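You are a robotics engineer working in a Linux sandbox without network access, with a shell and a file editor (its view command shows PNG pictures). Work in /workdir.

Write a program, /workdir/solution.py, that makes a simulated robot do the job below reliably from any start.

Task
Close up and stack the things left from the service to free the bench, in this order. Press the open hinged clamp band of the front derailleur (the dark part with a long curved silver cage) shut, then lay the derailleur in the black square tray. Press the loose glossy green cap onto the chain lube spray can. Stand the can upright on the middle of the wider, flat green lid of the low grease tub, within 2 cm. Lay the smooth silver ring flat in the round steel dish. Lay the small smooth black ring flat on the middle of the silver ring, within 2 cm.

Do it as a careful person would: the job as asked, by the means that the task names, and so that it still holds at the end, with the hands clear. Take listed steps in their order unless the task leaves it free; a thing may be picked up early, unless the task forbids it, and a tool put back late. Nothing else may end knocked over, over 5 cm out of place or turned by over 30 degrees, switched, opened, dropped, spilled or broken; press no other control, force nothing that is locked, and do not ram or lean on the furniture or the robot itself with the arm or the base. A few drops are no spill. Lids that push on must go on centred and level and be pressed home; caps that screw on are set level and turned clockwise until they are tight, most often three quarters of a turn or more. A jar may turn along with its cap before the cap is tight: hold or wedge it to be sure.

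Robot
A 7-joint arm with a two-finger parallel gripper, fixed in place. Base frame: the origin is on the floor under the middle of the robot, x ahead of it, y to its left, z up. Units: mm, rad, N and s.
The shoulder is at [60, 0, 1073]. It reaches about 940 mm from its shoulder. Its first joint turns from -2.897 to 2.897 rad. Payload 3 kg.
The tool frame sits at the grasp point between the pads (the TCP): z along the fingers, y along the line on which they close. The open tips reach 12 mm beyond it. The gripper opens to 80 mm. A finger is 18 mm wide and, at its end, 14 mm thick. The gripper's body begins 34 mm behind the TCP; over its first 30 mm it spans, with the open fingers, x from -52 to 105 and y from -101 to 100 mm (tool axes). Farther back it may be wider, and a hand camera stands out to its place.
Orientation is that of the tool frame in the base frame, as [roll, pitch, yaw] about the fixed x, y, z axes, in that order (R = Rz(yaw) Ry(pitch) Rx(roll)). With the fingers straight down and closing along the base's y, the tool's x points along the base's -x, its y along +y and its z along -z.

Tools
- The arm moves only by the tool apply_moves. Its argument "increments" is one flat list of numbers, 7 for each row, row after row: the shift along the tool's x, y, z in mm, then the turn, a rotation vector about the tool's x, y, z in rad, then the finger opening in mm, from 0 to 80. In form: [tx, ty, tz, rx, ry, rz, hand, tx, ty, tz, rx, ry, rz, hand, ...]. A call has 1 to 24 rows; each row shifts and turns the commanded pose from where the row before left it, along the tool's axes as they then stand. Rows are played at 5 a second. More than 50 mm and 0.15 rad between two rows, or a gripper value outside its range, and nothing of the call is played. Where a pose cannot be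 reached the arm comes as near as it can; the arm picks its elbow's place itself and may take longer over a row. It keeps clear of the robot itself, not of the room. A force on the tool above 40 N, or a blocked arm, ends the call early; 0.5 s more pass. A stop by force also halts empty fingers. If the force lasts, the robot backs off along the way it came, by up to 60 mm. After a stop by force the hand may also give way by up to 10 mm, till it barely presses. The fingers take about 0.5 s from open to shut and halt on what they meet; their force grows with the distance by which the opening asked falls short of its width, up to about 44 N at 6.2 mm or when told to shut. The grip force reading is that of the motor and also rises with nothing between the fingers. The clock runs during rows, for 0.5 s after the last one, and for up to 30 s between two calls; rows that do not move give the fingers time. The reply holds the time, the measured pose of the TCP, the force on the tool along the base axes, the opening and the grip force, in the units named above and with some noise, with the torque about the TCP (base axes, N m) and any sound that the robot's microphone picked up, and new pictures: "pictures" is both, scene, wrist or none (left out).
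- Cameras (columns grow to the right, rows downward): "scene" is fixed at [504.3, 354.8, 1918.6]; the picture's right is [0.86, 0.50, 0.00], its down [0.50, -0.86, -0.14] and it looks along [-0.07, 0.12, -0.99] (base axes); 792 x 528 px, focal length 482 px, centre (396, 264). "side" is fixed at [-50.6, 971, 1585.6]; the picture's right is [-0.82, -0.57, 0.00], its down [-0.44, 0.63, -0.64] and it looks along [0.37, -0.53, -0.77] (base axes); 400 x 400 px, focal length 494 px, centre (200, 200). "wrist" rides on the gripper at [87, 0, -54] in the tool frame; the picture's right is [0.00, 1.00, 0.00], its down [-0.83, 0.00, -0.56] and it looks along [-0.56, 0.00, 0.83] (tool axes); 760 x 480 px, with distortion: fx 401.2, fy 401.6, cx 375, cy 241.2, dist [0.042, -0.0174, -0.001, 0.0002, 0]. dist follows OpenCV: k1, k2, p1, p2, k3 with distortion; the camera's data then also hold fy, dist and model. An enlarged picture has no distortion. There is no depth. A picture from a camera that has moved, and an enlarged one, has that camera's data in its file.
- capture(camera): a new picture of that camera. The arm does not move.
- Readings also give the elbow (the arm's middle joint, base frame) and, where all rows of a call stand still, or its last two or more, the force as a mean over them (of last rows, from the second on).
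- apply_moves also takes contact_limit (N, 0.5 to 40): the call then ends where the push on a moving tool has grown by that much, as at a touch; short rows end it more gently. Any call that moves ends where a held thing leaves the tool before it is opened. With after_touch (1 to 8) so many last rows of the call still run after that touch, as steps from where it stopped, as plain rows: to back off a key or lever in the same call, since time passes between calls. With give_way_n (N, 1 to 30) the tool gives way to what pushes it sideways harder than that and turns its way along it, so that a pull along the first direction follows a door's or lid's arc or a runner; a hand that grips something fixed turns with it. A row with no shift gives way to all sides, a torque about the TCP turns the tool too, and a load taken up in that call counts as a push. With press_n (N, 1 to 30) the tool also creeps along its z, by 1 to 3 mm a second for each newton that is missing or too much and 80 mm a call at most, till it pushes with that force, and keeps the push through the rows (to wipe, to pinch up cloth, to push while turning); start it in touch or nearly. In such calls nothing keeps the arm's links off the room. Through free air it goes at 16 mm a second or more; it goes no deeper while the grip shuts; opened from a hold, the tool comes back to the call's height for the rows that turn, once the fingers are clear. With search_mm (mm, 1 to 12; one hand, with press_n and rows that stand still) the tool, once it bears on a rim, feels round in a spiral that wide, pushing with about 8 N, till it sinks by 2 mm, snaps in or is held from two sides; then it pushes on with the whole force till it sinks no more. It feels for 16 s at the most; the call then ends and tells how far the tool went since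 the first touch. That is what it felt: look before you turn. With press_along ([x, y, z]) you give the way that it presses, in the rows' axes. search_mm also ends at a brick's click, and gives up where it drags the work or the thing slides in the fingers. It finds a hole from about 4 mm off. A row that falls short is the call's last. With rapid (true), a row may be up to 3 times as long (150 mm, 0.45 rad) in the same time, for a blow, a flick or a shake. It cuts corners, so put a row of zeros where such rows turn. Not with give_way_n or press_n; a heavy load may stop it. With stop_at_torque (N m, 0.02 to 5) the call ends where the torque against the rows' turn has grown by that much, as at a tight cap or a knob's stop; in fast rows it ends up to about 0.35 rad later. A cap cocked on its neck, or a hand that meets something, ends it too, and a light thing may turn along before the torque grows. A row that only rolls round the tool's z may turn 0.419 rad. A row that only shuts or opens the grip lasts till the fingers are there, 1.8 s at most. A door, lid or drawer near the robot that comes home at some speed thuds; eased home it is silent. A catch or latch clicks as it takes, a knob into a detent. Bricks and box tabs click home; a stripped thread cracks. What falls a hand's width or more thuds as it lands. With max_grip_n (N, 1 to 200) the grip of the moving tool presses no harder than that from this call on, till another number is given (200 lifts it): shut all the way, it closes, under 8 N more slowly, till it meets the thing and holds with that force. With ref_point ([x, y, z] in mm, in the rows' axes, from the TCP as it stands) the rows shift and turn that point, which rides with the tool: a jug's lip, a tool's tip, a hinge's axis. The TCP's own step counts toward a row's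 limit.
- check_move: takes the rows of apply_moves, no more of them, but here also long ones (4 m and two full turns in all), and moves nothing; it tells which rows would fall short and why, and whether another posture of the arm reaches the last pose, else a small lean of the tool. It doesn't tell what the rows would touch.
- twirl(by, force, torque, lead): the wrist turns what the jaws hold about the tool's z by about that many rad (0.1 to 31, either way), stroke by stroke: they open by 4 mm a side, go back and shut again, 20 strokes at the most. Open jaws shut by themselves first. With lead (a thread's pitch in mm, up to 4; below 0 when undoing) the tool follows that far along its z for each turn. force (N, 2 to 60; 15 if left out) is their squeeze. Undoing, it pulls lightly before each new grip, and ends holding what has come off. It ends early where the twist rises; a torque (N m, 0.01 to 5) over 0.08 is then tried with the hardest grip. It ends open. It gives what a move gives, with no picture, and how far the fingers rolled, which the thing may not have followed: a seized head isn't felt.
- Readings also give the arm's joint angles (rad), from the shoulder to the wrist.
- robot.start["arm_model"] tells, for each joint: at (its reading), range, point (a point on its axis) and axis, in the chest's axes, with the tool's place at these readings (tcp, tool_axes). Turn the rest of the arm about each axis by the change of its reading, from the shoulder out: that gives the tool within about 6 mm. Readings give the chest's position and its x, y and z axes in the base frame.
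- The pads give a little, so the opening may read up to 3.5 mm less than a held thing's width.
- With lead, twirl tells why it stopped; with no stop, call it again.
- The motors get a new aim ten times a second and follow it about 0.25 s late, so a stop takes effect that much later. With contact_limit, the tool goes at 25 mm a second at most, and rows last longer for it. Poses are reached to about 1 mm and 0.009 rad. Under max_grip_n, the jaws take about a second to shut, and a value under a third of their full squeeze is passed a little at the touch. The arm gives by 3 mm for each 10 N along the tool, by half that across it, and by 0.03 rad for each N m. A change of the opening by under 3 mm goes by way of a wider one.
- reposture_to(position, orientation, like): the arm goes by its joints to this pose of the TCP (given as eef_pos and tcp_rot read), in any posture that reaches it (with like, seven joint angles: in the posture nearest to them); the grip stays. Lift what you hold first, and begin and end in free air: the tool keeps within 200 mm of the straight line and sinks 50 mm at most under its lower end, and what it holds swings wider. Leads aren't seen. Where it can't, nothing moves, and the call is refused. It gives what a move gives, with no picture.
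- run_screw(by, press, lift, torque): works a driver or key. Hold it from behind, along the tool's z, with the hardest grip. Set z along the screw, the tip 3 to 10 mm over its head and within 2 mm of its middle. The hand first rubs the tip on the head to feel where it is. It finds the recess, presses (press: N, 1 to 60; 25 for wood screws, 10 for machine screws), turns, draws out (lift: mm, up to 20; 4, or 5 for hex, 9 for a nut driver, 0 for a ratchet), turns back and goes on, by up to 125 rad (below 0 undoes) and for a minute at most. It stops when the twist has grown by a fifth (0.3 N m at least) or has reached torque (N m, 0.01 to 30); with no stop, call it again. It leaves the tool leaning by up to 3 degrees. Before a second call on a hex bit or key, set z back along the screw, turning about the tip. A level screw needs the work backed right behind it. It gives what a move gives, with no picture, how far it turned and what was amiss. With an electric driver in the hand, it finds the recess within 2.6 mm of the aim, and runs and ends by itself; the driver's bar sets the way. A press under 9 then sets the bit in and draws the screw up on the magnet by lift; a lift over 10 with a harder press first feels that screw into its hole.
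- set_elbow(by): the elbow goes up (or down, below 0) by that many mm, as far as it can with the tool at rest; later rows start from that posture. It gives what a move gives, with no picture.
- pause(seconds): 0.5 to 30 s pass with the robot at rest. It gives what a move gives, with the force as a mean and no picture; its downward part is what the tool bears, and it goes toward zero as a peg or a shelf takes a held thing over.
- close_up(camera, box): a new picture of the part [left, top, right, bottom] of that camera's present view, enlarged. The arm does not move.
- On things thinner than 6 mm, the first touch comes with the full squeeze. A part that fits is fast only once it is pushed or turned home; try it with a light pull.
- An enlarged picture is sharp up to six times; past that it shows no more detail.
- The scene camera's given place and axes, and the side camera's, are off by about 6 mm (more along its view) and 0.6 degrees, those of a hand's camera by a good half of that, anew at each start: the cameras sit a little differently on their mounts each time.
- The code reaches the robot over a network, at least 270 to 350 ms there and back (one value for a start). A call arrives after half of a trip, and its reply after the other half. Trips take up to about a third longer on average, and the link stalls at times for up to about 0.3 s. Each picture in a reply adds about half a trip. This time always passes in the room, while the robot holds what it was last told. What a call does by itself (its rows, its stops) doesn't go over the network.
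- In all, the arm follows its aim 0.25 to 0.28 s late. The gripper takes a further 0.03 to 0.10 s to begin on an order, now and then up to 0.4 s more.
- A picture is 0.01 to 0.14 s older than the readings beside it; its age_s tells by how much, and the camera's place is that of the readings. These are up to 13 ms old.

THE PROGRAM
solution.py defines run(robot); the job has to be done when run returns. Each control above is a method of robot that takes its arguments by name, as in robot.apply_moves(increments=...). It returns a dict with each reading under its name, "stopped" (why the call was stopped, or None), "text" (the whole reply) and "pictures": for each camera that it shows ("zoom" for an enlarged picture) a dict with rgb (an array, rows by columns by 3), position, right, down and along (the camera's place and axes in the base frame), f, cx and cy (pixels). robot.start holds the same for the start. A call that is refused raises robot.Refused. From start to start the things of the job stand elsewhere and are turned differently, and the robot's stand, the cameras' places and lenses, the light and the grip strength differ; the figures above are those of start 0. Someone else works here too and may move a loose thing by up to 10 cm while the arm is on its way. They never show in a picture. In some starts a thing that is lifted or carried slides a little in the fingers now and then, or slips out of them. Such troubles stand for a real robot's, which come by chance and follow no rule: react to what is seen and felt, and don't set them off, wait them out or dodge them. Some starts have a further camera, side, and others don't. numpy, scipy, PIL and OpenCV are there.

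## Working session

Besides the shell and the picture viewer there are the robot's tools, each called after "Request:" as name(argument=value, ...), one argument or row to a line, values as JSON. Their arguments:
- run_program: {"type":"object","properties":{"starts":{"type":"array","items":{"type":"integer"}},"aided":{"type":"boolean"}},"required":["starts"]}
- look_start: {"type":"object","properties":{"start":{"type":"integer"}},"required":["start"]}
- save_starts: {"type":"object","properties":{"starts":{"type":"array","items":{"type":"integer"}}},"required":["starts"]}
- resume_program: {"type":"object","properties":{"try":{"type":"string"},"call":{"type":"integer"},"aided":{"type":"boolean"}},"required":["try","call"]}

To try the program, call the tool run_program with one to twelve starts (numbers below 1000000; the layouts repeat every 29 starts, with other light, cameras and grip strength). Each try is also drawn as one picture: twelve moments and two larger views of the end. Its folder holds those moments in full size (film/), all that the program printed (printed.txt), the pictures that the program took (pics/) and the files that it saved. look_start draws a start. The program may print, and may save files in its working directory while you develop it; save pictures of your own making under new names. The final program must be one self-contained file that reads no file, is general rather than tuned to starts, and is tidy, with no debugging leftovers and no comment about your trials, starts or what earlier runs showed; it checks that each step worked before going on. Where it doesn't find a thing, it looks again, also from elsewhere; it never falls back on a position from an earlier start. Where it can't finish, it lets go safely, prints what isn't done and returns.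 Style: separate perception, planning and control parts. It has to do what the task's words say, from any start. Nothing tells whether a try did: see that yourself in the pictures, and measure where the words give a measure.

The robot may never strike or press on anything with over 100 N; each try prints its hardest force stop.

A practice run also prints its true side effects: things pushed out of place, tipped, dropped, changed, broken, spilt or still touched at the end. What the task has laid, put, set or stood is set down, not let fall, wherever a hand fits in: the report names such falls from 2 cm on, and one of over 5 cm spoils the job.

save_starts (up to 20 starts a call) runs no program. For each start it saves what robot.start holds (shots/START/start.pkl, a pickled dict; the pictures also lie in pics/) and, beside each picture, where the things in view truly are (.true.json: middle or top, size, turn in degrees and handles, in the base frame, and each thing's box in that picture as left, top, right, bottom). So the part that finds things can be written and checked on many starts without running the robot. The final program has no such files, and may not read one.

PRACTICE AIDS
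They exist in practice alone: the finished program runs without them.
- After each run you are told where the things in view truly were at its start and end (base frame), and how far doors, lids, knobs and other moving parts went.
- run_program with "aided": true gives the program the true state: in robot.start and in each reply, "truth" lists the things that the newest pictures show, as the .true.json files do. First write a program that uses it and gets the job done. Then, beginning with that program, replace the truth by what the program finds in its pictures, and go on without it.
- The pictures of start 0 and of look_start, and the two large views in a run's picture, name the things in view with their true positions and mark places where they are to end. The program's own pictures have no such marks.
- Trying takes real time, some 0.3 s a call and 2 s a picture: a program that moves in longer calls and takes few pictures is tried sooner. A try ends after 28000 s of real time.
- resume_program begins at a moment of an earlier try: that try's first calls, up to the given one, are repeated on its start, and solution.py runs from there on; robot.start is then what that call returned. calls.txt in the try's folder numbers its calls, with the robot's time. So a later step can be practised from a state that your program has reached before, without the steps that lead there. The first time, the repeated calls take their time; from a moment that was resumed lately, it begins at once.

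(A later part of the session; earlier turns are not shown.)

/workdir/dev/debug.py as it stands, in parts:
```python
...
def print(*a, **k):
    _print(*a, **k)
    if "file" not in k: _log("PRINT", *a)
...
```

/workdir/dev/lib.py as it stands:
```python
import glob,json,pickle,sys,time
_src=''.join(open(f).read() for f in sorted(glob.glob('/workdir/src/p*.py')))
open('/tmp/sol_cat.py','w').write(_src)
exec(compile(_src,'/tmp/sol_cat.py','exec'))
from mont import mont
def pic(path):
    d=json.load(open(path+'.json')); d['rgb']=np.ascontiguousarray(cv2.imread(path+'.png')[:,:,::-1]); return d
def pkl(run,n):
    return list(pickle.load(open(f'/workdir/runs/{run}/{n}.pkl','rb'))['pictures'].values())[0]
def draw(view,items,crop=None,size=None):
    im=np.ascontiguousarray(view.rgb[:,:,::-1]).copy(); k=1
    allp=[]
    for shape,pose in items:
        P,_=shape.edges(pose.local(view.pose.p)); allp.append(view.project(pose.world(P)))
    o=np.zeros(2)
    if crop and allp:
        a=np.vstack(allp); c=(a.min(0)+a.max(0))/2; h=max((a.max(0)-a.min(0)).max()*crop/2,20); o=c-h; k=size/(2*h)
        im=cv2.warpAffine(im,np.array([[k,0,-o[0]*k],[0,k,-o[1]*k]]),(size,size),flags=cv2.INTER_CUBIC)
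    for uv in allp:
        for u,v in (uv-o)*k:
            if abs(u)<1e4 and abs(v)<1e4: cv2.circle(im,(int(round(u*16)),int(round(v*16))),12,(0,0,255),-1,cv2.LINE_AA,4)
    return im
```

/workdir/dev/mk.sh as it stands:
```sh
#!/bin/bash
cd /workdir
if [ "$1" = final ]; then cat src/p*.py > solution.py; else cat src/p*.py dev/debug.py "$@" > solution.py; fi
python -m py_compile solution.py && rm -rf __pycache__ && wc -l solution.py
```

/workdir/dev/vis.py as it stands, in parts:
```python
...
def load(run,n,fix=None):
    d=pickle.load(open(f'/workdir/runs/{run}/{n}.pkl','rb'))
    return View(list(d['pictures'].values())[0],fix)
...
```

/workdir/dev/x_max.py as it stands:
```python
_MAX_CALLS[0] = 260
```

Request:
run_program(
  starts=[130,131,132,133,134,135,136,137,138,139],
  aided=false,
)

```text
start 130: the program ran to its end; ended at 646 s after 268 calls; force stops 0; side effects: none; picture: runs/062_start130/film.png
truly, at the start (base frame, mm): derailleur clamp band middle [722.0, -79.0, 798.0], turned to 100.0 degrees (shut 0.0, open 100.0); front derailleur middle [683.0, -57.0, 778.0], turned 98.0 degrees; gear tray top [753.0, -237.0, 763.0], turned 89.0 degrees; chain lube can middle [527.0, 605.0, 841.0], turned -121.0 degrees; grease tub lid middle [695.0, 460.0, 802.0], turned -90.0 degrees; headset cup middle [533.0, -44.0, 766.0], turned -131.0 degrees; parts dish top [634.0, 269.0, 774.0], turned 107.0 degrees; headset spacer middle [592.0, 114.0, 765.0], turned 63.0 degrees; steel parts dish middle [634.0, 269.0, 781.0], turned 107.0 degrees; derailleur cable arm middle [598.0, -38.0, 798.0], turned to -0.0 degrees (shut 0.0, open 25.0); lid middle [560.0, 440.0, 783.0], turned -90.0 degrees
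truly, at the end (base frame, mm): derailleur clamp band middle [750.0, -213.0, 790.0], turned to -0.0 degrees (shut 0.0, open 100.0); front derailleur middle [740.0, -238.0, 782.0], turned -111.0 degrees; gear tray top [753.0, -237.0, 763.0], turned 89.0 degrees; chain lube can middle [696.0, 461.0, 890.0], turned -106.0 degrees; grease tub lid middle [695.0, 460.0, 802.0], turned -90.0 degrees; headset cup middle [633.0, 268.0, 780.0], turned -101.0 degrees; parts dish top [634.0, 269.0, 774.0], turned 107.0 degrees; headset spacer middle [634.0, 269.0, 791.0], turned 78.0 degrees; lid middle [696.0, 461.0, 962.0], turned -56.0 degrees; grease tub middle [695.0, 460.0, 782.0], turned -90.0 degrees; steel parts dish middle [634.0, 269.0, 781.0], turned 107.0 degrees; bell lever middle [826.0, 617.0, 777.0], turned to -0.0 degrees (shut 0.0, open 20.0); tyre lever middle [848.0, 462.0, 764.0], turned -6.0 degrees; tyre lever middle [854.0, 498.0, 764.0], turned 1.0 degrees; tyre lever middle [860.0, 535.0, 764.0], turned 8.0 degrees; bicycle bell middle [874.0, 635.0, 782.0], turned -70.0 degrees
truly, parts that move: derailleur clamp band turns from 0 (shut) to 100 (open) degrees: 100 at the start, -0 to 100 on the way, -0 at the end; derailleur cable arm turns from 0 (shut) to 25 (open) degrees: -0 at the start, -0 to -0 on the way, -0 at the end; derailleur cage slides from 0 (shut) to 12 (open) mm: -0 at the start, -0 to -0 on the way, -0 at the end; left pedal spindle turns from 0 (shut) to 360 (open) degrees: -0 at the start, -0 to -0 on the way, -0 at the end; bell lever turns from 0 (shut) to 20 (open) degrees: -0 at the start, -0 to -0 on the way, -0 at the end; kickstand foot slides from 0 (shut) to 40 (open) mm: 0 at the start, 0 to 0 on the way, 0 at the end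; kickstand lock collar turns from 0 (shut) to 180 (open) degrees: -0 at the start, -0 to -0 on the way, -0 at the end
press the cap onto the can: stopped in row 11: the held thing left the tool; the commanded pose is now the measured one
press the cap onto the can: stopped in row 10: the held thing left the tool; the commanded pose is now the measured one
All steps are done.

start 131: the program ran to its end; ended at 490 s after 217 calls; force stops 0; side effects: none; picture: runs/062_start131/film.png
truly, at the start (base frame, mm): derailleur clamp band middle [556.0, -48.0, 798.0], turned to 100.0 degrees (shut 0.0, open 100.0); front derailleur middle [569.0, -90.0, 778.0], turned -125.0 degrees; gear tray top [655.0, -253.0, 763.0], turned -91.0 degrees; chain lube can middle [561.0, 649.0, 841.0], turned 159.0 degrees; grease tub lid middle [645.0, 410.0, 802.0], turned -90.0 degrees; headset cup middle [545.0, 10.0, 766.0], turned 169.0 degrees; parts dish top [539.0, 245.0, 774.0], turned -22.0 degrees; headset spacer middle [576.0, 89.0, 765.0], turned 155.0 degrees
truly, at the end (base frame, mm): derailleur clamp band middle [683.0, -257.0, 790.0], turned to -0.0 degrees (shut 0.0, open 100.0); front derailleur middle [660.0, -243.0, 782.0], turned 148.0 degrees; gear tray top [655.0, -253.0, 763.0], turned -91.0 degrees; chain lube can middle [647.0, 411.0, 890.0], turned 144.0 degrees; grease tub lid middle [645.0, 410.0, 802.0], turned -90.0 degrees; headset cup middle [539.0, 245.0, 780.0], turned -160.0 degrees; parts dish top [539.0, 245.0, 774.0], turned -22.0 degrees; headset spacer middle [539.0, 244.0, 791.0], turned 171.0 degrees; lid middle [647.0, 411.0, 962.0], turned -31.0 degrees; grease tub middle [645.0, 410.0, 782.0],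 turned -90.0 degrees; tyre lever middle [798.0, 412.0, 764.0], turned -6.0 degrees; tyre lever middle [804.0, 448.0, 764.0], turned 1.0 degrees; tyre lever middle [810.0, 485.0, 764.0], turned 8.0 degrees; bell lever middle [776.0, 567.0, 777.0], turned to -0.0 degrees (shut 0.0, open 20.0); left pedal middle [780.0, 230.0, 772.0], turned -78.0 degrees; steel parts dish middle [539.0, 245.0, 781.0], turned -22.0 degrees
truly, parts that move: derailleur clamp band turns from 0 (shut) to 100 (open) degrees: 100 at the start, -0 to 100 on the way, -0 at the end; left pedal spindle turns from 0 (shut) to 360 (open) degrees: -0 at the start, -0 to -0 on the way, -0 at the end; derailleur cage slides from 0 (shut) to 12 (open) mm: -0 at the start, -0 to -0 on the way, -0 at the end; right pedal spindle turns from 0 (shut) to 360 (open) degrees: -0 at the start, -0 to -0 on the way, -0 at the end; derailleur cable arm turns from 0 (shut) to 25 (open) degrees: -0 at the start, -0 to -0 on the way, -0 at the end; bell lever turns from 0 (shut) to 20 (open) degrees: -0 at the start, -0 to -0 on the way, -0 at the end; kickstand foot slides from 0 (shut) to 40 (open) mm: 0 at the start, 0 to 0 on the way, 0 at the end; kickstand lock collar turns from 0 (shut) to 180 (open) degrees: -0 at the start, -0 to -0 on the way, -0 at the end
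All steps are done.

start 132: the program ran to its end; ended at 480 s after 210 calls; force stops 0; side effects: none; picture: runs/062_start132/film.png
truly, at the start (base frame, mm): derailleur clamp band middle [504.0, 369.0, 798.0], turned to 100.0 degrees (shut 0.0, open 100.0); front derailleur middle [544.0, 350.0, 778.0], turned -77.0 degrees; gear tray top [764.0, 284.0, 763.0], turned -145.0 degrees; chain lube can middle [86.0, 793.0, 841.0], turned -174.0 degrees; grease tub lid middle [201.0, 711.0, 802.0], turned -45.0 degrees; headset cup middle [483.0, 461.0, 766.0], turned 128.0 degrees; parts dish top [275.0, 544.0, 774.0], turned 105.0 degrees; headset spacer middle [420.0, 489.0, 765.0], turned -31.0 degrees; steel parts dish middle [275.0, 544.0, 781.0], turned 105.0 degrees; lid middle [120.0, 601.0, 783.0], turned -45.0 degrees; grease tub middle [201.0, 711.0, 782.0], turned -45.0 degrees
truly, at the end (base frame, mm): derailleur clamp band middle [745.0, 269.0, 790.0], turned to -0.0 degrees (shut 0.0, open 100.0); front derailleur middle [771.0, 276.0, 782.0], turned 15.0 degrees; gear tray top [764.0, 284.0, 763.0], turned -145.0 degrees; chain lube can middle [203.0, 712.0, 890.0], turned 171.0 degrees; grease tub lid middle [201.0, 711.0, 802.0], turned -45.0 degrees; headset cup middle [274.0, 544.0, 780.0], turned 143.0 degrees; parts dish top [275.0, 544.0, 774.0], turned 105.0 degrees; headset spacer middle [273.0, 544.0, 791.0], turned -16.0 degrees; lid middle [203.0, 712.0, 962.0], turned -27.0 degrees; grease tub middle [201.0, 711.0, 782.0], turned -45.0 degrees; steel parts dish middle [275.0, 544.0, 781.0], turned 105.0 degrees; tyre lever middle [308.0, 820.0, 764.0], turned 39.0 degrees; tyre lever middle [286.0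, 850.0, 764.0], turned 46.0 degrees; tyre lever middle [264.0, 880.0, 764.0], turned 53.0 degrees; left pedal middle [424.0, 679.0, 772.0], turned -33.0 degrees; bell lever middle [182.0, 915.0, 777.0], turned to -0.0 degrees (shut 0.0, open 20.0)
truly, parts that move: derailleur clamp band turns from 0 (shut) to 100 (open) degrees: 100 at the start, -0 to 100 on the way, -0 at the end; left pedal spindle turns from 0 (shut) to 360 (open) degrees: -0 at the start, -0 to -0 on the way, -0 at the end; derailleur cage slides from 0 (shut) to 12 (open) mm: -0 at the start, -0 to -0 on the way, -0 at the end; right pedal spindle turns from 0 (shut) to 360 (open) degrees: -0 at the start, -0 to -0 on the way, -0 at the end; bell lever turns from 0 (shut) to 20 (open) degrees: -0 at the start, -0 to -0 on the way, -0 at the end; derailleur cable arm turns from 0 (shut) to 25 (open) degrees: -0 at the start, -0 to -0 on the way, -0 at the end; kickstand foot slides from 0 (shut) to 40 (open) mm: 0 at the start, 0 to 0 on the way, 0 at the end; kickstand lock collar turns from 0 (shut) to 180 (open) degrees: -0 at the start, -0 to -0 on the way, -0 at the end
All steps are done.

start 133: the program ran to its end; ended at 517 s after 217 calls; force stops 0; side effects: none; picture: runs/062_start133/film.png
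truly, at the start (base frame, mm): derailleur clamp band middle [645.0, -97.0, 798.0], turned to 100.0 degrees (shut 0.0, open 100.0); front derailleur middle [619.0, -61.0, 778.0], turned 75.0 degrees; gear tray top [758.0, -247.0, 763.0], turned -171.0 degrees; chain lube can middle [507.0, 692.0, 841.0], turned 7.0 degrees; grease tub lid middle [645.0, 410.0, 802.0], turned -90.0 degrees; headset cup middle [466.0, 20.0, 766.0], turned -166.0 degrees; parts dish top [550.0, 260.0, 774.0], turned -95.0 degrees; headset spacer middle [467.0, 94.0, 765.0], turned -174.0 degrees; lid middle [510.0, 390.0, 783.0], turned -90.0 degrees; steel parts dish middle [550.0, 260.0, 781.0], turned -95.0 degrees; grease tub middle [645.0, 410.0, 782.0], turned -90.0 degrees
truly, at the end (base frame, mm): derailleur clamp band middle [746.0, -284.0, 790.0], turned to 0.3 degrees (shut 0.0, open 100.0); front derailleur middle [760.0, -261.0, 782.0], turned 59.0 degrees; gear tray top [758.0, -247.0, 763.0], turned -171.0 degrees; chain lube can middle [646.0, 409.0, 890.0], turned -23.0 degrees; grease tub lid middle [645.0, 410.0, 802.0], turned -90.0 degrees; headset cup middle [551.0, 260.0, 780.0], turned -136.0 degrees; parts dish top [550.0, 260.0, 774.0], turned -95.0 degrees; headset spacer middle [550.0, 261.0, 791.0], turned -145.0 degrees; lid middle [646.0, 409.0, 962.0], turned -31.0 degrees; grease tub middle [645.0, 410.0, 782.0], turned -90.0 degrees; tyre lever middle [798.0, 412.0, 764.0], turned -6.0 degrees; steel parts dish middle [550.0, 260.0, 781.0], turned -95.0 degrees; tyre lever middle [804.0, 449.0, 764.0], turned 1.0 degrees; left pedal middle [780.0, 230.0, 772.0], turned -78.0 degrees; tyre lever middle [810.0, 485.0, 764.0], turned 8.0 degrees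; bell lever middle [776.0, 568.0, 777.0], turned to -0.0 degrees (shut 0.0, open 20.0)
truly, parts that move: derailleur clamp band turns from 0 (shut) to 100 (open) degrees: 100 at the start, -0 to 100 on the way, 0.3 at the end; derailleur cable arm turns from 0 (shut) to 25 (open) degrees: -0 at the start, -0 to -0 on the way, -0 at the end; derailleur cage slides from 0 (shut) to 12 (open) mm: -0 at the start, -0 to -0 on the way, -0 at the end; left pedal spindle turns from 0 (shut) to 360 (open) degrees: -0 at the start, -0 to -0 on the way, -0 at the end; kickstand foot slides from 0 (shut) to 40 (open) mm: 0 at the start, 0 to 0 on the way, 0 at the end; bell lever turns from 0 (shut) to 20 (open) degrees: -0 at the start, -0 to -0 on the way, -0 at the end; kickstand lock collar turns from 0 (shut) to 180 (open) degrees: -0 at the start, -0 to -0 on the way, -0 at the end
All steps are done.

start 134: the program ran to its end; ended at 474 s after 207 calls; force stops 0; side effects: none; picture: runs/062_start134/film.png
truly, at the start (base frame, mm): derailleur clamp band middle [622.0, -94.0, 798.0], turned to 100.0 degrees (shut 0.0, open 100.0); front derailleur middle [661.0, -72.0, 778.0], turned -23.0 degrees; gear tray top [708.0, -276.0, 763.0], turned -6.0 degrees; chain lube can middle [470.0, 571.0, 841.0], turned -88.0 degrees; grease tub lid middle [645.0, 410.0, 802.0], turned -90.0 degrees; headset cup middle [476.0, 66.0, 766.0], turned 44.0 degrees; parts dish top [605.0, 240.0, 774.0], turned -90.0 degrees; headset spacer middle [483.0, 270.0, 765.0], turned 31.0 degrees
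truly, at the end (base frame, mm): derailleur clamp band middle [714.0, -253.0, 790.0], turned to 0.3 degrees (shut 0.0, open 100.0); front derailleur middle [697.0, -275.0, 782.0], turned -127.0 degrees; gear tray top [709.0, -276.0, 763.0], turned -6.0 degrees; chain lube can middle [647.0, 410.0, 890.0], turned -103.0 degrees; grease tub lid middle [645.0, 410.0, 802.0], turned -90.0 degrees; headset cup middle [605.0, 241.0, 780.0], turned 45.0 degrees; parts dish top [605.0, 240.0, 774.0], turned -90.0 degrees; headset spacer middle [605.0, 242.0, 791.0], turned 16.0 degrees; lid middle [647.0, 410.0, 962.0], turned -91.0 degrees; grease tub middle [645.0, 410.0, 782.0], turned -90.0 degrees; steel parts dish middle [605.0, 240.0, 781.0], turned -90.0 degrees; tyre lever middle [798.0, 412.0, 764.0], turned -6.0 degrees; tyre lever middle [804.0, 449.0, 764.0], turned 1.0 degrees; bell lever middle [776.0, 568.0, 777.0], turned to -0.0 degrees (shut 0.0, open 20.0); tyre lever middle [810.0, 485.0, 764.0], turned 8.0 degrees; bicycle bell middle [824.0, 585.0, 782.0], turned -70.0 degrees
truly, parts that move: derailleur clamp band turns from 0 (shut) to 100 (open) degrees: 100 at the start, -0 to 100 on the way, 0.3 at the end; derailleur cable arm turns from 0 (shut) to 25 (open) degrees: -0 at the start, -0 to -0 on the way, -0 at the end; derailleur cage slides from 0 (shut) to 12 (open) mm: -0 at the start, -0 to -0 on the way, -0 at the end; left pedal spindle turns from 0 (shut) to 360 (open) degrees: -0 at the start, -0 to -0 on the way, -0 at the end; right pedal spindle turns from 0 (shut) to 360 (open) degrees: -0 at the start, -0 to -0 on the way, -0 at the end; bell lever turns from 0 (shut) to 20 (open) degrees: -0 at the start, -0 to -0 on the way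, -0 at the end; kickstand foot slides from 0 (shut) to 40 (open) mm: 0 at the start, 0 to 0 on the way, 0 at the end; kickstand lock collar turns from 0 (shut) to 180 (open) degrees: -0 at the start, -0 to -0 on the way, -0 at the end
All steps are done.

start 135: the program ran to its end; ended at 832 s after 319 calls; force stops 0; side effects: gear tray was pushed out of place; picture: runs/062_start135/film.png
truly, at the start (base frame, mm): derailleur clamp band middle [361.0, -510.0, 798.0], turned to 100.0 degrees (shut 0.0, open 100.0); front derailleur middle [394.0, -540.0, 778.0], turned -94.0 degrees; gear tray top [281.0, -726.0, 763.0], turned 54.0 degrees; chain lube can middle [808.0, 127.0, 841.0], turned 177.0 degrees; grease tub lid middle [711.0, -202.0, 802.0], turned -135.0 degrees; headset cup middle [416.0, -402.0, 766.0], turned -96.0 degrees; parts dish top [456.0, -261.0, 774.0], turned 144.0 degrees; headset spacer middle [320.0, -353.0, 765.0], turned -173.0 degrees; derailleur cage middle [377.0, -572.0, 802.0], slid to -0.0 (shut 0.0, open 12.0)
truly, at the end (base frame, mm): derailleur clamp band middle [218.0, -754.0, 790.0], turned to -0.0 degrees (shut 0.0, open 100.0); front derailleur middle [219.0, -781.0, 782.0], turned -90.0 degrees; gear tray top [221.0, -807.0, 763.0], turned 50.0 degrees; chain lube can middle [711.0, -201.0, 890.0], turned 148.0 degrees; grease tub lid middle [711.0, -202.0, 802.0], turned -135.0 degrees; headset cup middle [455.0, -260.0, 780.0], turned -80.0 degrees; parts dish top [456.0, -261.0, 774.0], turned 144.0 degrees; headset spacer middle [454.0, -262.0, 791.0], turned -137.0 degrees; lid middle [711.0, -201.0, 962.0], turned -134.0 degrees; grease tub middle [711.0, -202.0, 782.0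], turned -135.0 degrees; tyre lever middle [820.0, -308.0, 764.0], turned -51.0 degrees; tyre lever middle [850.0, -286.0, 764.0], turned -44.0 degrees; tyre lever middle [880.0, -265.0, 764.0], turned -37.0 degrees; bell lever middle [915.0, -183.0, 777.0], turned to -0.0 degrees (shut 0.0, open 20.0); steel parts dish middle [456.0, -261.0, 781.0], turned 144.0 degrees; left pedal middle [679.0, -424.0, 772.0], turned -123.0 degrees
truly, parts that move: derailleur clamp band turns from 0 (shut) to 100 (open) degrees: 100 at the start, -0 to 100 on the way, -0 at the end; derailleur cage slides from 0 (shut) to 12 (open) mm: -0 at the start, -0 to -0 on the way, -0 at the end; bell lever turns from 0 (shut) to 20 (open) degrees: -0 at the start, -0 to -0 on the way, -0 at the end; left pedal spindle turns from 0 (shut) to 360 (open) degrees: -0 at the start, -0 to -0 on the way, -0 at the end; lamp key slides from 0 (shut) to 2 (open) mm: -0 at the start, -0 to -0 on the way, -0 at the end; derailleur cable arm turns from 0 (shut) to 25 (open) degrees: -0 at the start, -0 to -0 on the way, -0 at the end; kickstand foot slides from 0 (shut) to 40 (open) mm: 0 at the start, 0 to 0 on the way, 0 at the end; right pedal spindle turns from 0 (shut) to 360 (open) degrees: -0 at the start, -0 to -0 on the way, -0 at the end
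lay the derailleur in the tray: stopped in row 1: the held thing left the tool; the commanded pose is now the measured one
press the clamp band shut: it no longer holds
lay the black ring on the silver ring: the fingers did not close on the black ring
lay the black ring on the silver ring: stopped in row 15: the held thing left the tool; the commanded pose is now the measured one
All steps are done.

start 136: the program ran to its end; ended at 475 s after 220 calls; force stops 0; side effects: none; picture: runs/062_start136/film.png
truly, at the start (base frame, mm): derailleur clamp band middle [550.0, 399.0, 798.0], turned to 100.0 degrees (shut 0.0, open 100.0); front derailleur middle [581.0, 430.0, 778.0], turned -8.0 degrees; gear tray top [739.0, 325.0, 763.0], turned -41.0 degrees; chain lube can middle [49.0, 690.0, 841.0], turned 146.0 degrees; grease tub lid middle [237.0, 746.0, 802.0], turned -45.0 degrees; headset cup middle [481.0, 542.0, 766.0], turned 149.0 degrees; parts dish top [357.0, 599.0, 774.0], turned 34.0 degrees; headset spacer middle [407.0, 373.0, 765.0], turned 54.0 degrees; jockey wheel middle [664.0, 302.0, 767.0], turned 59.0 degrees; derailleur cage middle [613.0, 410.0, 802.0], slid to -0.0 (shut 0.0, open 12.0); jockey wheel middle [721.0, 261.0, 767.0], turned 79.0 degrees
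truly, at the end (base frame, mm): derailleur clamp band middle [725.0, 327.0, 790.0], turned to -0.0 degrees (shut 0.0, open 100.0); front derailleur middle [751.0, 336.0, 782.0], turned 19.0 degrees; gear tray top [739.0, 325.0, 763.0], turned -41.0 degrees; chain lube can middle [237.0, 747.0, 890.0], turned 130.0 degrees; grease tub lid middle [237.0, 746.0, 802.0], turned -45.0 degrees; headset cup middle [357.0, 600.0, 780.0], turned 150.0 degrees; parts dish top [357.0, 599.0, 774.0], turned 34.0 degrees; headset spacer middle [356.0, 601.0, 791.0], turned 69.0 degrees; lid middle [237.0, 747.0, 962.0], turned -45.0 degrees; grease tub middle [237.0, 746.0, 782.0], turned -45.0 degrees; steel parts dish middle [357.0, 599.0, 781.0], turned 34.0 degrees; tyre lever middle [344.0, 856.0, 764.0], turned 39.0 degrees; tyre lever middle [322.0, 886.0, 764.0], turned 46.0 degrees; tyre lever middle [300.0, 916.0, 764.0], turned 53.0 degrees; left pedal middle [460.0, 714.0, 772.0], turned -33.0 degrees; bicycle bell middle [239.0, 996.0, 782.0], turned -25.0 degrees
truly, parts that move: derailleur clamp band turns from 0 (shut) to 100 (open) degrees: 100 at the start, -0 to 100 on the way, -0 at the end; derailleur cage slides from 0 (shut) to 12 (open) mm: -0 at the start, -0 to -0 on the way, -0 at the end; derailleur cable arm turns from 0 (shut) to 25 (open) degrees: -0 at the start, -0 to -0 on the way, -0 at the end; left pedal spindle turns from 0 (shut) to 360 (open) degrees: -0 at the start, -0 to -0 on the way, -0 at the end; bell lever turns from 0 (shut) to 20 (open) degrees: -0 at the start, -0 to -0 on the way, -0 at the end; kickstand foot slides from 0 (shut) to 40 (open) mm: 0 at the start, 0 to 0 on the way, 0 at the end; kickstand lock collar turns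 from 0 (shut) to 180 (open) degrees: -0 at the start, -0 to -0 on the way, -0 at the end; right pedal spindle turns from 0 (shut) to 360 (open) degrees: -0 at the start, -0 to -0 on the way, -0 at the end
All steps are done.

start 137: the program ran to its end; ended at 482 s after 215 calls; force stops 0; side effects: none; picture: runs/062_start137/film.png
truly, at the start (base frame, mm): derailleur clamp band middle [636.0, 207.0, 798.0], turned to 100.0 degrees (shut 0.0, open 100.0); front derailleur middle [679.0, 216.0, 778.0], turned -40.0 degrees; gear tray top [857.0, 174.0, 763.0], turned 125.0 degrees; chain lube can middle [108.0, 746.0, 841.0], turned 31.0 degrees; grease tub lid middle [343.0, 569.0, 802.0], turned -45.0 degrees; headset cup middle [550.0, 337.0, 766.0], turned -132.0 degrees; parts dish top [392.0, 392.0, 774.0], turned -141.0 degrees; headset spacer middle [580.0, 146.0, 765.0], turned 4.0 degrees; lid middle [262.0, 460.0, 783.0], turned -45.0 degrees; grease tub middle [343.0, 569.0, 782.0], turned -45.0 degrees; steel parts dish middle [392.0, 392.0, 781.0], turned -141.0 degrees; bell lever middle [324.0, 773.0, 777.0], turned to -0.0 degrees (shut 0.0, open 20.0)
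truly, at the end (base frame, mm): derailleur clamp band middle [819.0, 181.0, 790.0], turned to 0.1 degrees (shut 0.0, open 100.0); front derailleur middle [846.0, 179.0, 782.0], turned -5.0 degrees; gear tray top [857.0, 174.0, 763.0], turned 125.0 degrees; chain lube can middle [343.0, 570.0, 890.0], turned 1.0 degrees; grease tub lid middle [343.0, 569.0, 802.0], turned -45.0 degrees; headset cup middle [392.0, 392.0, 780.0], turned -102.0 degrees; parts dish top [392.0, 392.0, 774.0], turned -140.0 degrees; headset spacer middle [391.0, 392.0, 791.0], turned 34.0 degrees; lid middle [343.0, 570.0, 962.0], turned -60.0 degrees; grease tub middle [343.0, 569.0, 782.0], turned -45.0 degrees; steel parts dish middle [392.0, 392.0, 781.0], turned -140.0 degrees; tyre lever middle [450.0, 679.0, 764.0], turned 39.0 degrees; tyre lever middle [428.0, 709.0, 764.0], turned 46.0 degrees; bell lever middle [324.0, 773.0, 777.0], turned to -0.0 degrees (shut 0.0, open 20.0); tyre lever middle [406.0, 739.0, 764.0], turned 53.0 degrees; left pedal middle [566.0, 537.0, 772.0], turned -33.0 degrees
truly, parts that move: derailleur clamp band turns from 0 (shut) to 100 (open) degrees: 100 at the start, -0 to 100 on the way, 0.1 at the end; bell lever turns from 0 (shut) to 20 (open) degrees: -0 at the start, -0 to -0 on the way, -0 at the end; derailleur cage slides from 0 (shut) to 12 (open) mm: -0 at the start, -0 to -0 on the way, -0 at the end; derailleur cable arm turns from 0 (shut) to 25 (open) degrees: -0 at the start, -0 to -0 on the way, -0 at the end; left pedal spindle turns from 0 (shut) to 360 (open) degrees: -0 at the start, -0 to -0 on the way, -0 at the end; lamp key slides from 0 (shut) to 2 (open) mm: -0 at the start, -0 to -0 on the way, -0 at the end; kickstand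 foot slides from 0 (shut) to 40 (open) mm: 0 at the start, 0 to 0 on the way, 0 at the end; right pedal spindle turns from 0 (shut) to 360 (open) degrees: -0 at the start, -0 to -0 on the way, -0 at the end
All steps are done.

start 138: the program ran to its end; ended at 512 s after 215 calls; force stops 0; side effects: none; picture: runs/062_start138/film.png
truly, at the start (base frame, mm): derailleur clamp band middle [686.0, -60.0, 798.0], turned to 100.0 degrees (shut 0.0, open 100.0); front derailleur middle [727.0, -77.0, 778.0], turned -74.0 degrees; gear tray top [765.0, -307.0, 763.0], turned -116.0 degrees; chain lube can middle [544.0, 648.0, 841.0], turned 155.0 degrees; grease tub lid middle [695.0, 360.0, 802.0], turned -90.0 degrees; headset cup middle [548.0, -53.0, 766.0], turned 136.0 degrees; parts dish top [653.0, 157.0, 774.0], turned -86.0 degrees; headset spacer middle [521.0, 109.0, 765.0], turned -127.0 degrees; jockey wheel middle [699.0, -306.0, 767.0], turned 4.0 degrees; derailleur cage middle [723.0, -113.0, 802.0], slid to -0.0 (shut 0.0, open 12.0); jockey wheel middle [724.0, -240.0, 767.0], turned -16.0 degrees
truly, at the end (base frame, mm): derailleur clamp band middle [766.0, -287.0, 790.0], turned to 0.0 degrees (shut 0.0, open 100.0); front derailleur middle [781.0, -310.0, 782.0], turned -56.0 degrees; gear tray top [765.0, -307.0, 763.0], turned -116.0 degrees; chain lube can middle [697.0, 360.0, 890.0], turned 125.0 degrees; grease tub lid middle [695.0, 360.0, 802.0], turned -90.0 degrees; headset cup middle [654.0, 157.0, 780.0], turned 151.0 degrees; parts dish top [653.0, 157.0, 774.0], turned -86.0 degrees; headset spacer middle [655.0, 156.0, 791.0], turned -126.0 degrees; lid middle [697.0, 360.0, 962.0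], turned -59.0 degrees; grease tub middle [695.0, 360.0, 782.0], turned -90.0 degrees; tyre lever middle [848.0, 362.0, 764.0], turned -6.0 degrees; tyre lever middle [854.0, 398.0, 764.0], turned 1.0 degrees; steel parts dish middle [653.0, 157.0, 781.0], turned -86.0 degrees; bell lever middle [826.0, 517.0, 777.0], turned to -0.0 degrees (shut 0.0, open 20.0); tyre lever middle [860.0, 435.0, 764.0], turned 8.0 degrees; bicycle bell middle [874.0, 535.0, 782.0], turned -70.0 degrees
truly, parts that move: derailleur clamp band turns from 0 (shut) to 100 (open) degrees: 100 at the start, -0 to 100 on the way, 0 at the end; derailleur cage slides from 0 (shut) to 12 (open) mm: -0 at the start, -0 to -0 on the way, -0 at the end; left pedal spindle turns from 0 (shut) to 360 (open) degrees: -0 at the start, -0 to -0 on the way, -0 at the end; derailleur cable arm turns from 0 (shut) to 25 (open) degrees: -0 at the start, -0 to -0 on the way, -0 at the end; right pedal spindle turns from 0 (shut) to 360 (open) degrees: -0 at the start, -0 to -0 on the way, -0 at the end; bell lever turns from 0 (shut) to 20 (open) degrees: -0 at the start, -0 to -0 on the way, -0 at the end; kickstand foot slides from 0 (shut) to 40 (open) mm: 0 at the start, 0 to 0 on the way, 0 at the end; kickstand lock collar turns from 0 (shut) to 180 (open) degrees: -0 at the start, -0 to -0 on the way, -0 at the end
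All steps are done.

start 139: the program ran to its end; ended at 579 s after 255 calls; force stops 0; side effects: none; picture: runs/062_start139/film.png
truly, at the start (base frame, mm): derailleur clamp band middle [601.0, -84.0, 798.0], turned to 100.0 degrees (shut 0.0, open 100.0); front derailleur middle [631.0, -116.0, 778.0], turned -98.0 degrees; gear tray top [758.0, -302.0, 763.0], turned -89.0 degrees; chain lube can middle [539.0, 701.0, 841.0], turned -20.0 degrees; grease tub lid middle [695.0, 410.0, 802.0], turned -90.0 degrees; headset cup middle [654.0, 20.0, 766.0], turned -100.0 degrees; parts dish top [655.0, 240.0, 774.0], turned -90.0 degrees; headset spacer middle [559.0, 113.0, 765.0], turned -95.0 degrees
truly, at the end (base frame, mm): derailleur clamp band middle [754.0, -284.0, 790.0], turned to 0.0 degrees (shut 0.0, open 100.0); front derailleur middle [778.0, -298.0, 782.0], turned -30.0 degrees; gear tray top [758.0, -302.0, 763.0], turned -89.0 degrees; chain lube can middle [696.0, 411.0, 890.0], turned -50.0 degrees; grease tub lid middle [695.0, 410.0, 802.0], turned -90.0 degrees; headset cup middle [656.0, 241.0, 780.0], turned -116.0 degrees; parts dish top [655.0, 240.0, 774.0], turned -90.0 degrees; headset spacer middle [657.0, 240.0, 791.0], turned -91.0 degrees; lid middle [696.0, 411.0, 962.0], turned -30.0 degrees; grease tub middle [695.0, 410.0, 782.0], turned -90.0 degrees; steel parts dish middle [655.0, 240.0, 781.0], turned -90.0 degrees; tyre lever middle [848.0, 412.0, 764.0], turned -6.0 degrees; tyre lever middle [854.0, 448.0, 764.0], turned 1.0 degrees; tyre lever middle [860.0, 485.0, 764.0], turned 8.0 degrees; bell lever middle [826.0, 567.0, 777.0], turned to -0.0 degrees (shut 0.0, open 20.0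); left pedal middle [830.0, 230.0, 772.0], turned -78.0 degrees
truly, parts that move: derailleur clamp band turns from 0 (shut) to 100 (open) degrees: 100 at the start, -0 to 100 on the way, 0 at the end; derailleur cage slides from 0 (shut) to 12 (open) mm: -0 at the start, -0 to -0 on the way, -0 at the end; derailleur cable arm turns from 0 (shut) to 25 (open) degrees: -0 at the start, -0 to -0 on the way, -0 at the end; left pedal spindle turns from 0 (shut) to 360 (open) degrees: -0 at the start, -0 to -0 on the way, -0 at the end; kickstand foot slides from 0 (shut) to 40 (open) mm: 0 at the start, 0 to 0 on the way, 0 at the end; bell lever turns from 0 (shut) to 20 (open) degrees: -0 at the start, -0 to -0 on the way, -0 at the end; kickstand lock collar turns from 0 (shut) to 180 (open) degrees: -0 at the start, -0 to -0 on the way, -0 at the end; right pedal spindle turns from 0 (shut) to 360 (open) degrees: -0 at the start, -0 to -0 on the way, -0 at the end
lay the black ring on the silver ring: stopped in row 9: the held thing left the tool; the commanded pose is now the measured one
All steps are done.
```

```bash
cd /workdir && cat dev/fl.py | head -40; cat runs/062_start135/printed.txt; sed -n 55,175p runs/062_start135/calls.txt | cut -c1-170; ls runs/062_start135/pics | grep png | tr '\n' ' '
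```

```text
import sys; sys.path.insert(0,'/workdir/dev')
from lib import *
import os
def fcal(run):
    f=f'/workdir/runs/{run}/cal.json'
    if not os.path.exists(f):
        fs=[x[:-4] for x in sorted(glob.glob(f'/workdir/runs/{run}/pics/*wrist.png')) if '/000' not in x][:5]
        vs=[View(pic(x)) for x in fs]
        for v in vs: v.usable[365:]=0
        c=vs[-1].on_plane([[415,200]],760.)[0]
        r=calibrate(vs,c); json.dump([list(r[0].p),list(rotvec(r[0].R)),r[1]],open(f,'w'))
    p,r,z=json.load(open(f)); return Pose(p,rot(r)),z
def fview(run,n):
    v=View(pic(f'/workdir/runs/{run}/pics/{n:03d}_wrist'),None,fcal(run)[0]); return v
def desc(v,shape,p):
    return '%s tilt %.0f bearing %.0f match %.2f share %.2f'%(p.world(UP*shape.height/2).round(1),math.degrees(p.tilt),math.degrees(p.bearing),*shape_support(v,shape,p))
lay the derailleur in the tray: stopped in row 1: the held thing left the tool; the commanded pose is now the measured one
press the clamp band shut: it no longer holds
lay the black ring on the silver ring: the fingers did not close on the black ring
lay the black ring on the silver ring: stopped in row 15: the held thing left the tool; the commanded pose is now the measured one
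All steps are done.
55 149.7 s apply_moves
56 150.7 s apply_moves
57 151.1 s capture
58 153.2 s apply_moves
59 155.8 s apply_moves
60 156.9 s apply_moves
61 157.2 s capture
62 162.2 s apply_moves
63 166.7 s apply_moves
64 169.6 s apply_moves
65 169.9 s capture
66 175.6 s apply_moves
67 176.7 s apply_moves
68 180.3 s apply_moves
69 182.6 s apply_moves
70 184.1 s apply_moves
71 186.6 s apply_moves
72 189.1 s apply_moves
73 193.2 s apply_moves
74 194.2 s apply_moves
75 194.6 s capture
76 198.6 s apply_moves
77 201.2 s apply_moves
78 202.3 s apply_moves
79 202.7 s capture
80 204.1 s capture
81 208.7 s capture
82 213.3 s apply_moves
83 219.0 s apply_moves
84 224.7 s apply_moves
85 230.3 s apply_moves
86 232.8 s apply_moves
87 233.8 s apply_moves
88 234.2 s capture
89 238.4 s capture
90 247.7 s apply_moves
91 253.3 s apply_moves
92 259.0 s apply_moves
93 263.7 s apply_moves
94 264.9 s apply_moves
95 270.7 s apply_moves
96 271.7 s apply_moves
97 274.7 s pause
98 275.8 s set_elbow
99 277.7 s reposture_to
100 279.2 s apply_moves
101 280.3 s apply_moves
102 280.6 s capture
103 291.0 s apply_moves
104 292.1 s apply_moves
105 292.5 s capture
106 307.1 s apply_moves
107 308.1 s apply_moves
108 308.5 s capture
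109 321.8 s apply_moves
110 323.6 s reposture_to
111 324.7 s apply_moves
112 325.1 s capture
113 334.8 s apply_moves
114 337.6 s apply_moves
115 338.0 s capture
116 343.9 s apply_moves
117 348.8 s apply_moves
118 350.5 s apply_moves
119 352.1 s apply_moves
120 356.5 s apply_moves
121 358.1 s apply_moves
122 360.2 s apply_moves
123 364.7 s apply_moves
124 365.8 s apply_moves
125 366.1 s capture
126 375.4 s apply_moves
127 380.0 s apply_moves
128 382.9 s apply_moves
129 383.2 s capture
130 389.0 s apply_moves
131 390.1 s apply_moves
132 391.1 s apply_moves
133 396.1 s apply_moves
134 397.7 s apply_moves
135 399.4 s apply_moves
136 403.7 s apply_moves
137 405.2 s apply_moves
138 407.3 s apply_moves
139 410.1 s apply_moves
140 411.2 s apply_moves
141 411.5 s capture
142 414.5 s apply_moves
143 415.6 s apply_moves
144 415.9 s capture
145 421.5 s apply_moves
146 423.8 s apply_moves
147 426.6 s apply_moves
148 427.0 s capture
149 433.9 s apply_moves
150 434.9 s apply_moves
151 438.6 s apply_moves
152 440.8 s apply_moves
153 442.2 s apply_moves
154 444.3 s apply_moves
155 447.1 s apply_moves
156 450.9 s apply_moves
157 452.0 s apply_moves
158 452.4 s capture
159 453.8 s apply_moves
160 455.7 s apply_moves
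161 461.4 s apply_moves
162 464.0 s apply_moves
163 465.6 s apply_moves
164 467.7 s apply_moves
165 469.4 s apply_moves
166 471.3 s apply_moves
167 473.4 s apply_moves
168 474.4 s apply_moves
169 474.8 s capture
170 478.3 s apply_moves
171 483.9 s apply_moves
172 488.9 s apply_moves
173 490.5 s reposture_to
174 491.6 s apply_moves
175 491.9 s capture
000_scene.png 000_side.png 000_wrist.png 006_wrist.png 010_wrist.png 016_wrist.png 020_wrist.png 024_wrist.png 029_wrist.png 034_wrist.png 038_wrist.png 042_wrist.png 047_wrist.png 052_wrist.png 056_wrist.png 071_wrist.png 074_wrist.png 079_wrist.png 084_wrist.png 096_wrist.png 101_wrist.png 102_scene.png 103_side.png 112_scene.png 113_side.png 129_wrist.png 132_wrist.png 136_wrist.png 141_wrist.png 144_wrist.png 156_wrist.png 160_wrist.png 174_wrist.png 177_wrist.png 181_wrist.png 192_wrist.png 204_wrist.png 211_wrist.png 214_wrist.png 217_wrist.png 227_wrist.png 238_wrist.png 242_wrist.png 245_wrist.png 248_wrist.png 258_wrist.png 265_wrist.png 268_wrist.png 275_wrist.png 283_wrist.png 292_wrist.png 298_wrist.png 301_wrist.png 309_wrist.png 313_wrist.png 316_wrist.png 328_wrist.png 333_wrist.png 336_wrist.png 345_wrist.png 355_wrist.png 359_wrist.png 363_wrist.png 
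```

View /workdir/runs/062_start135/film.png

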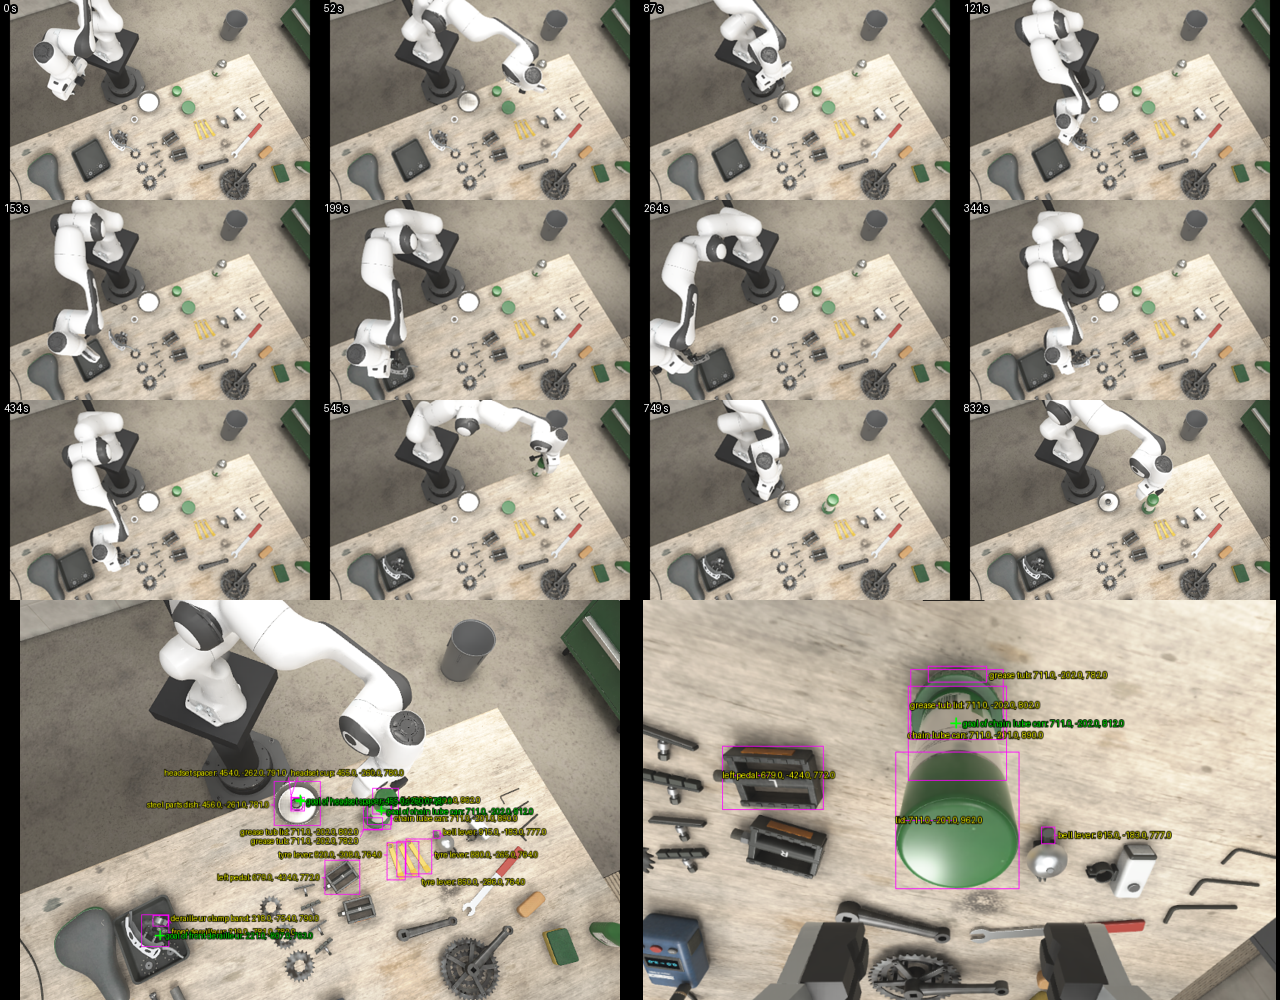

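```bash
cd /workdir && cat dev/mont.py; cat dev/calls.py; python - <<'E'
import cv2,numpy as np,json
r='runs/062_start135/pics/'
ims=[]
for n in ['079_wrist','096_wrist','101_wrist','102_scene','112_scene','129_wrist']:
    im=cv2.imread(r+n+'.png'); im=cv2.resize(im,(640,410)); d=json.load(open(r+n+'.json')); print(n,d['position'],{k:v for k,v in d.items() if k in('time_s','age_s')})
    cv2.putText(im,n,(5,20),0,0.7,(0,0,255),2); ims.append(im)
cv2.imwrite('view/m1.png',np.vstack([np.hstack(ims[k:k+2]) for k in (0,2,4)]))
E
ls runs/062_start135/film
```

```text
import cv2,numpy as np,sys
def mont(ims,cols,size=None):
    if size is None: size=(max(i.shape[1] for i in ims),max(i.shape[0] for i in ims))
    out=[]
    for im in ims:
        s=min(size[0]/im.shape[1],size[1]/im.shape[0])
        if abs(s-1)>1e-6: im=cv2.resize(im,None,fx=s,fy=s,interpolation=cv2.INTER_AREA if s<1 else cv2.INTER_CUBIC)
        c=np.zeros((size[1],size[0],3),np.uint8); c[:im.shape[0],:im.shape[1]]=im[:size[1],:size[0]]; out.append(c)
    while len(out)%cols: out.append(np.zeros_like(out[0]))
    return np.vstack([np.hstack(out[i:i+cols]) for i in range(0,len(out),cols)])
if __name__=='__main__':
    out=sys.argv[1]; cols=int(sys.argv[2]); w=int(sys.argv[3]); h=int(sys.argv[4])
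    ims=[]
    for f in sys.argv[5:]:
        im=cv2.imread(f); cv2.putText(im,f[-28:],(5,18),0,0.6,(0,0,255),2); ims.append(im)
    cv2.imwrite(out,mont(ims,cols,(w,h)))
import sys,glob
run=sys.argv[1]; a,b=int(sys.argv[2]),int(sys.argv[3])
pics=[f.split('/')[-1][:-4] for f in sorted(glob.glob(f'/workdir/runs/{run}/pics/*.png')) if '/000' not in f]
k=0; t0=0; out=[]
for l in open(f'/workdir/runs/{run}/calls.txt'):
    p=l.split()
    if not p[0].isdigit(): continue
    n,t,name=int(p[0]),float(p[1]),p[3]; s=name[:5] if name!='apply_moves' else ''
    if name=='capture': s=pics[k]; k+=1
    if a<=n<=b: out.append('%d:%s(%.1f)'%(n,s,t-t0))
    t0=t
print(' '.join(out))
079_wrist [391.6, -381.3, 1077.6] {'age_s': 0.046}
096_wrist [174.0, -747.1, 900.9] {'age_s': 0.037}
101_wrist [252.6, -802.1, 1077.0] {'age_s': 0.049}
102_scene [648.9, -568.8, 2000.4] {'age_s': 0.091}
112_scene [648.9, -568.8, 2000.4] {'age_s': 0.108}
129_wrist [407.9, -677.2, 1078.2] {'age_s': 0.036}
00_0s.png
01_52s.png
02_87s.png
03_121s.png
04_153s.png
05_199s.png
06_264s.png
07_344s.png
08_434s.png
09_545s.png
10_749s.png
11_832s.png
```

View /workdir/view/m1.png

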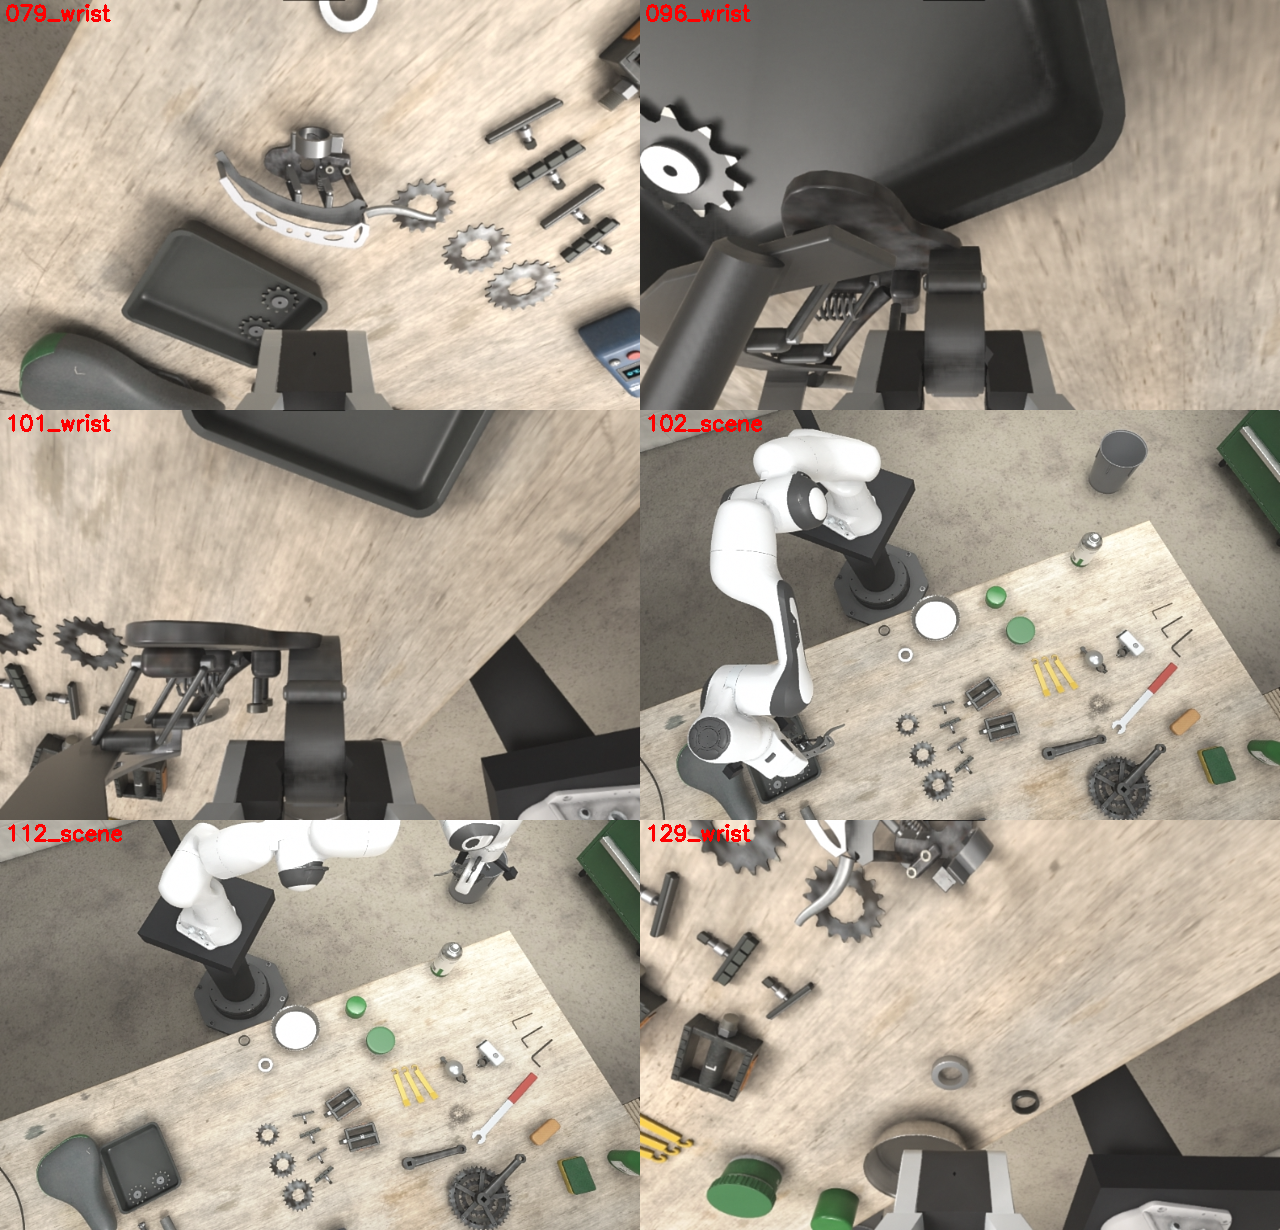

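```bash
cd /workdir && python dev/calls.py 062_start135 60 100; python dev/calls.py 059_start19 60 85; python - <<'E'
import cv2,numpy as np,json,glob
ims=[]
for f in ['runs/062_start135/pics/084_wrist.png','runs/062_start135/pics/096_wrist.png','runs/062_start135/film/04_153s.png','runs/062_start135/film/05_199s.png']:
    im=cv2.imread(f); print(im.shape)
    if 'film' in f: h,w=im.shape[:2]; im=im[int(h*0.5):,:int(w*0.5)]
    im=cv2.resize(im,(640,420)); cv2.putText(im,f[-14:],(5,20),0,0.7,(0,0,255),2); ims.append(im)
cv2.imwrite('view/m1.png',np.vstack([np.hstack(ims[k:k+2]) for k in (0,2)]))
E
dev/mk.sh dev/x_max.py
```

```text
60:(1.1) 61:079_wrist(0.3) 62:(5.0) 63:(4.5) 64:(2.9) 65:084_wrist(0.3) 66:(5.7) 67:(1.1) 68:(3.6) 69:(2.3) 70:(1.5) 71:(2.5) 72:(2.5) 73:(4.1) 74:(1.0) 75:096_wrist(0.4) 76:(4.0) 77:(2.6) 78:(1.1) 79:101_wrist(0.4) 80:102_scene(1.4) 81:103_side(4.6) 82:(4.6) 83:(5.7) 84:(5.7) 85:(5.6) 86:(2.5) 87:(1.0) 88:112_scene(0.4) 89:113_side(4.2) 90:(9.3) 91:(5.6) 92:(5.7) 93:(4.7) 94:(1.2) 95:(5.8) 96:(1.0) 97:pause(3.0) 98:set_e(1.1) 99:repos(1.9) 100:(1.5)
60:(1.1) 61:078_wrist(0.4) 62:(11.3) 63:(2.9) 64:082_wrist(0.3) 65:(6.2) 66:(1.0) 67:(3.7) 68:(2.1) 69:(1.4) 70:(2.1) 71:(3.0) 72:(4.0) 73:(1.1) 74:094_wrist(0.4) 75:(1.8) 76:(1.8) 77:(1.1) 78:(5.6) 79:(2.9) 80:(1.6) 81:(2.2) 82:(1.7) 83:(1.9) 84:(1.9) 85:(1.0)
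(480, 760, 3)
(480, 760, 3)
(400, 640, 3)
(400, 640, 3)
2093 solution.py
```

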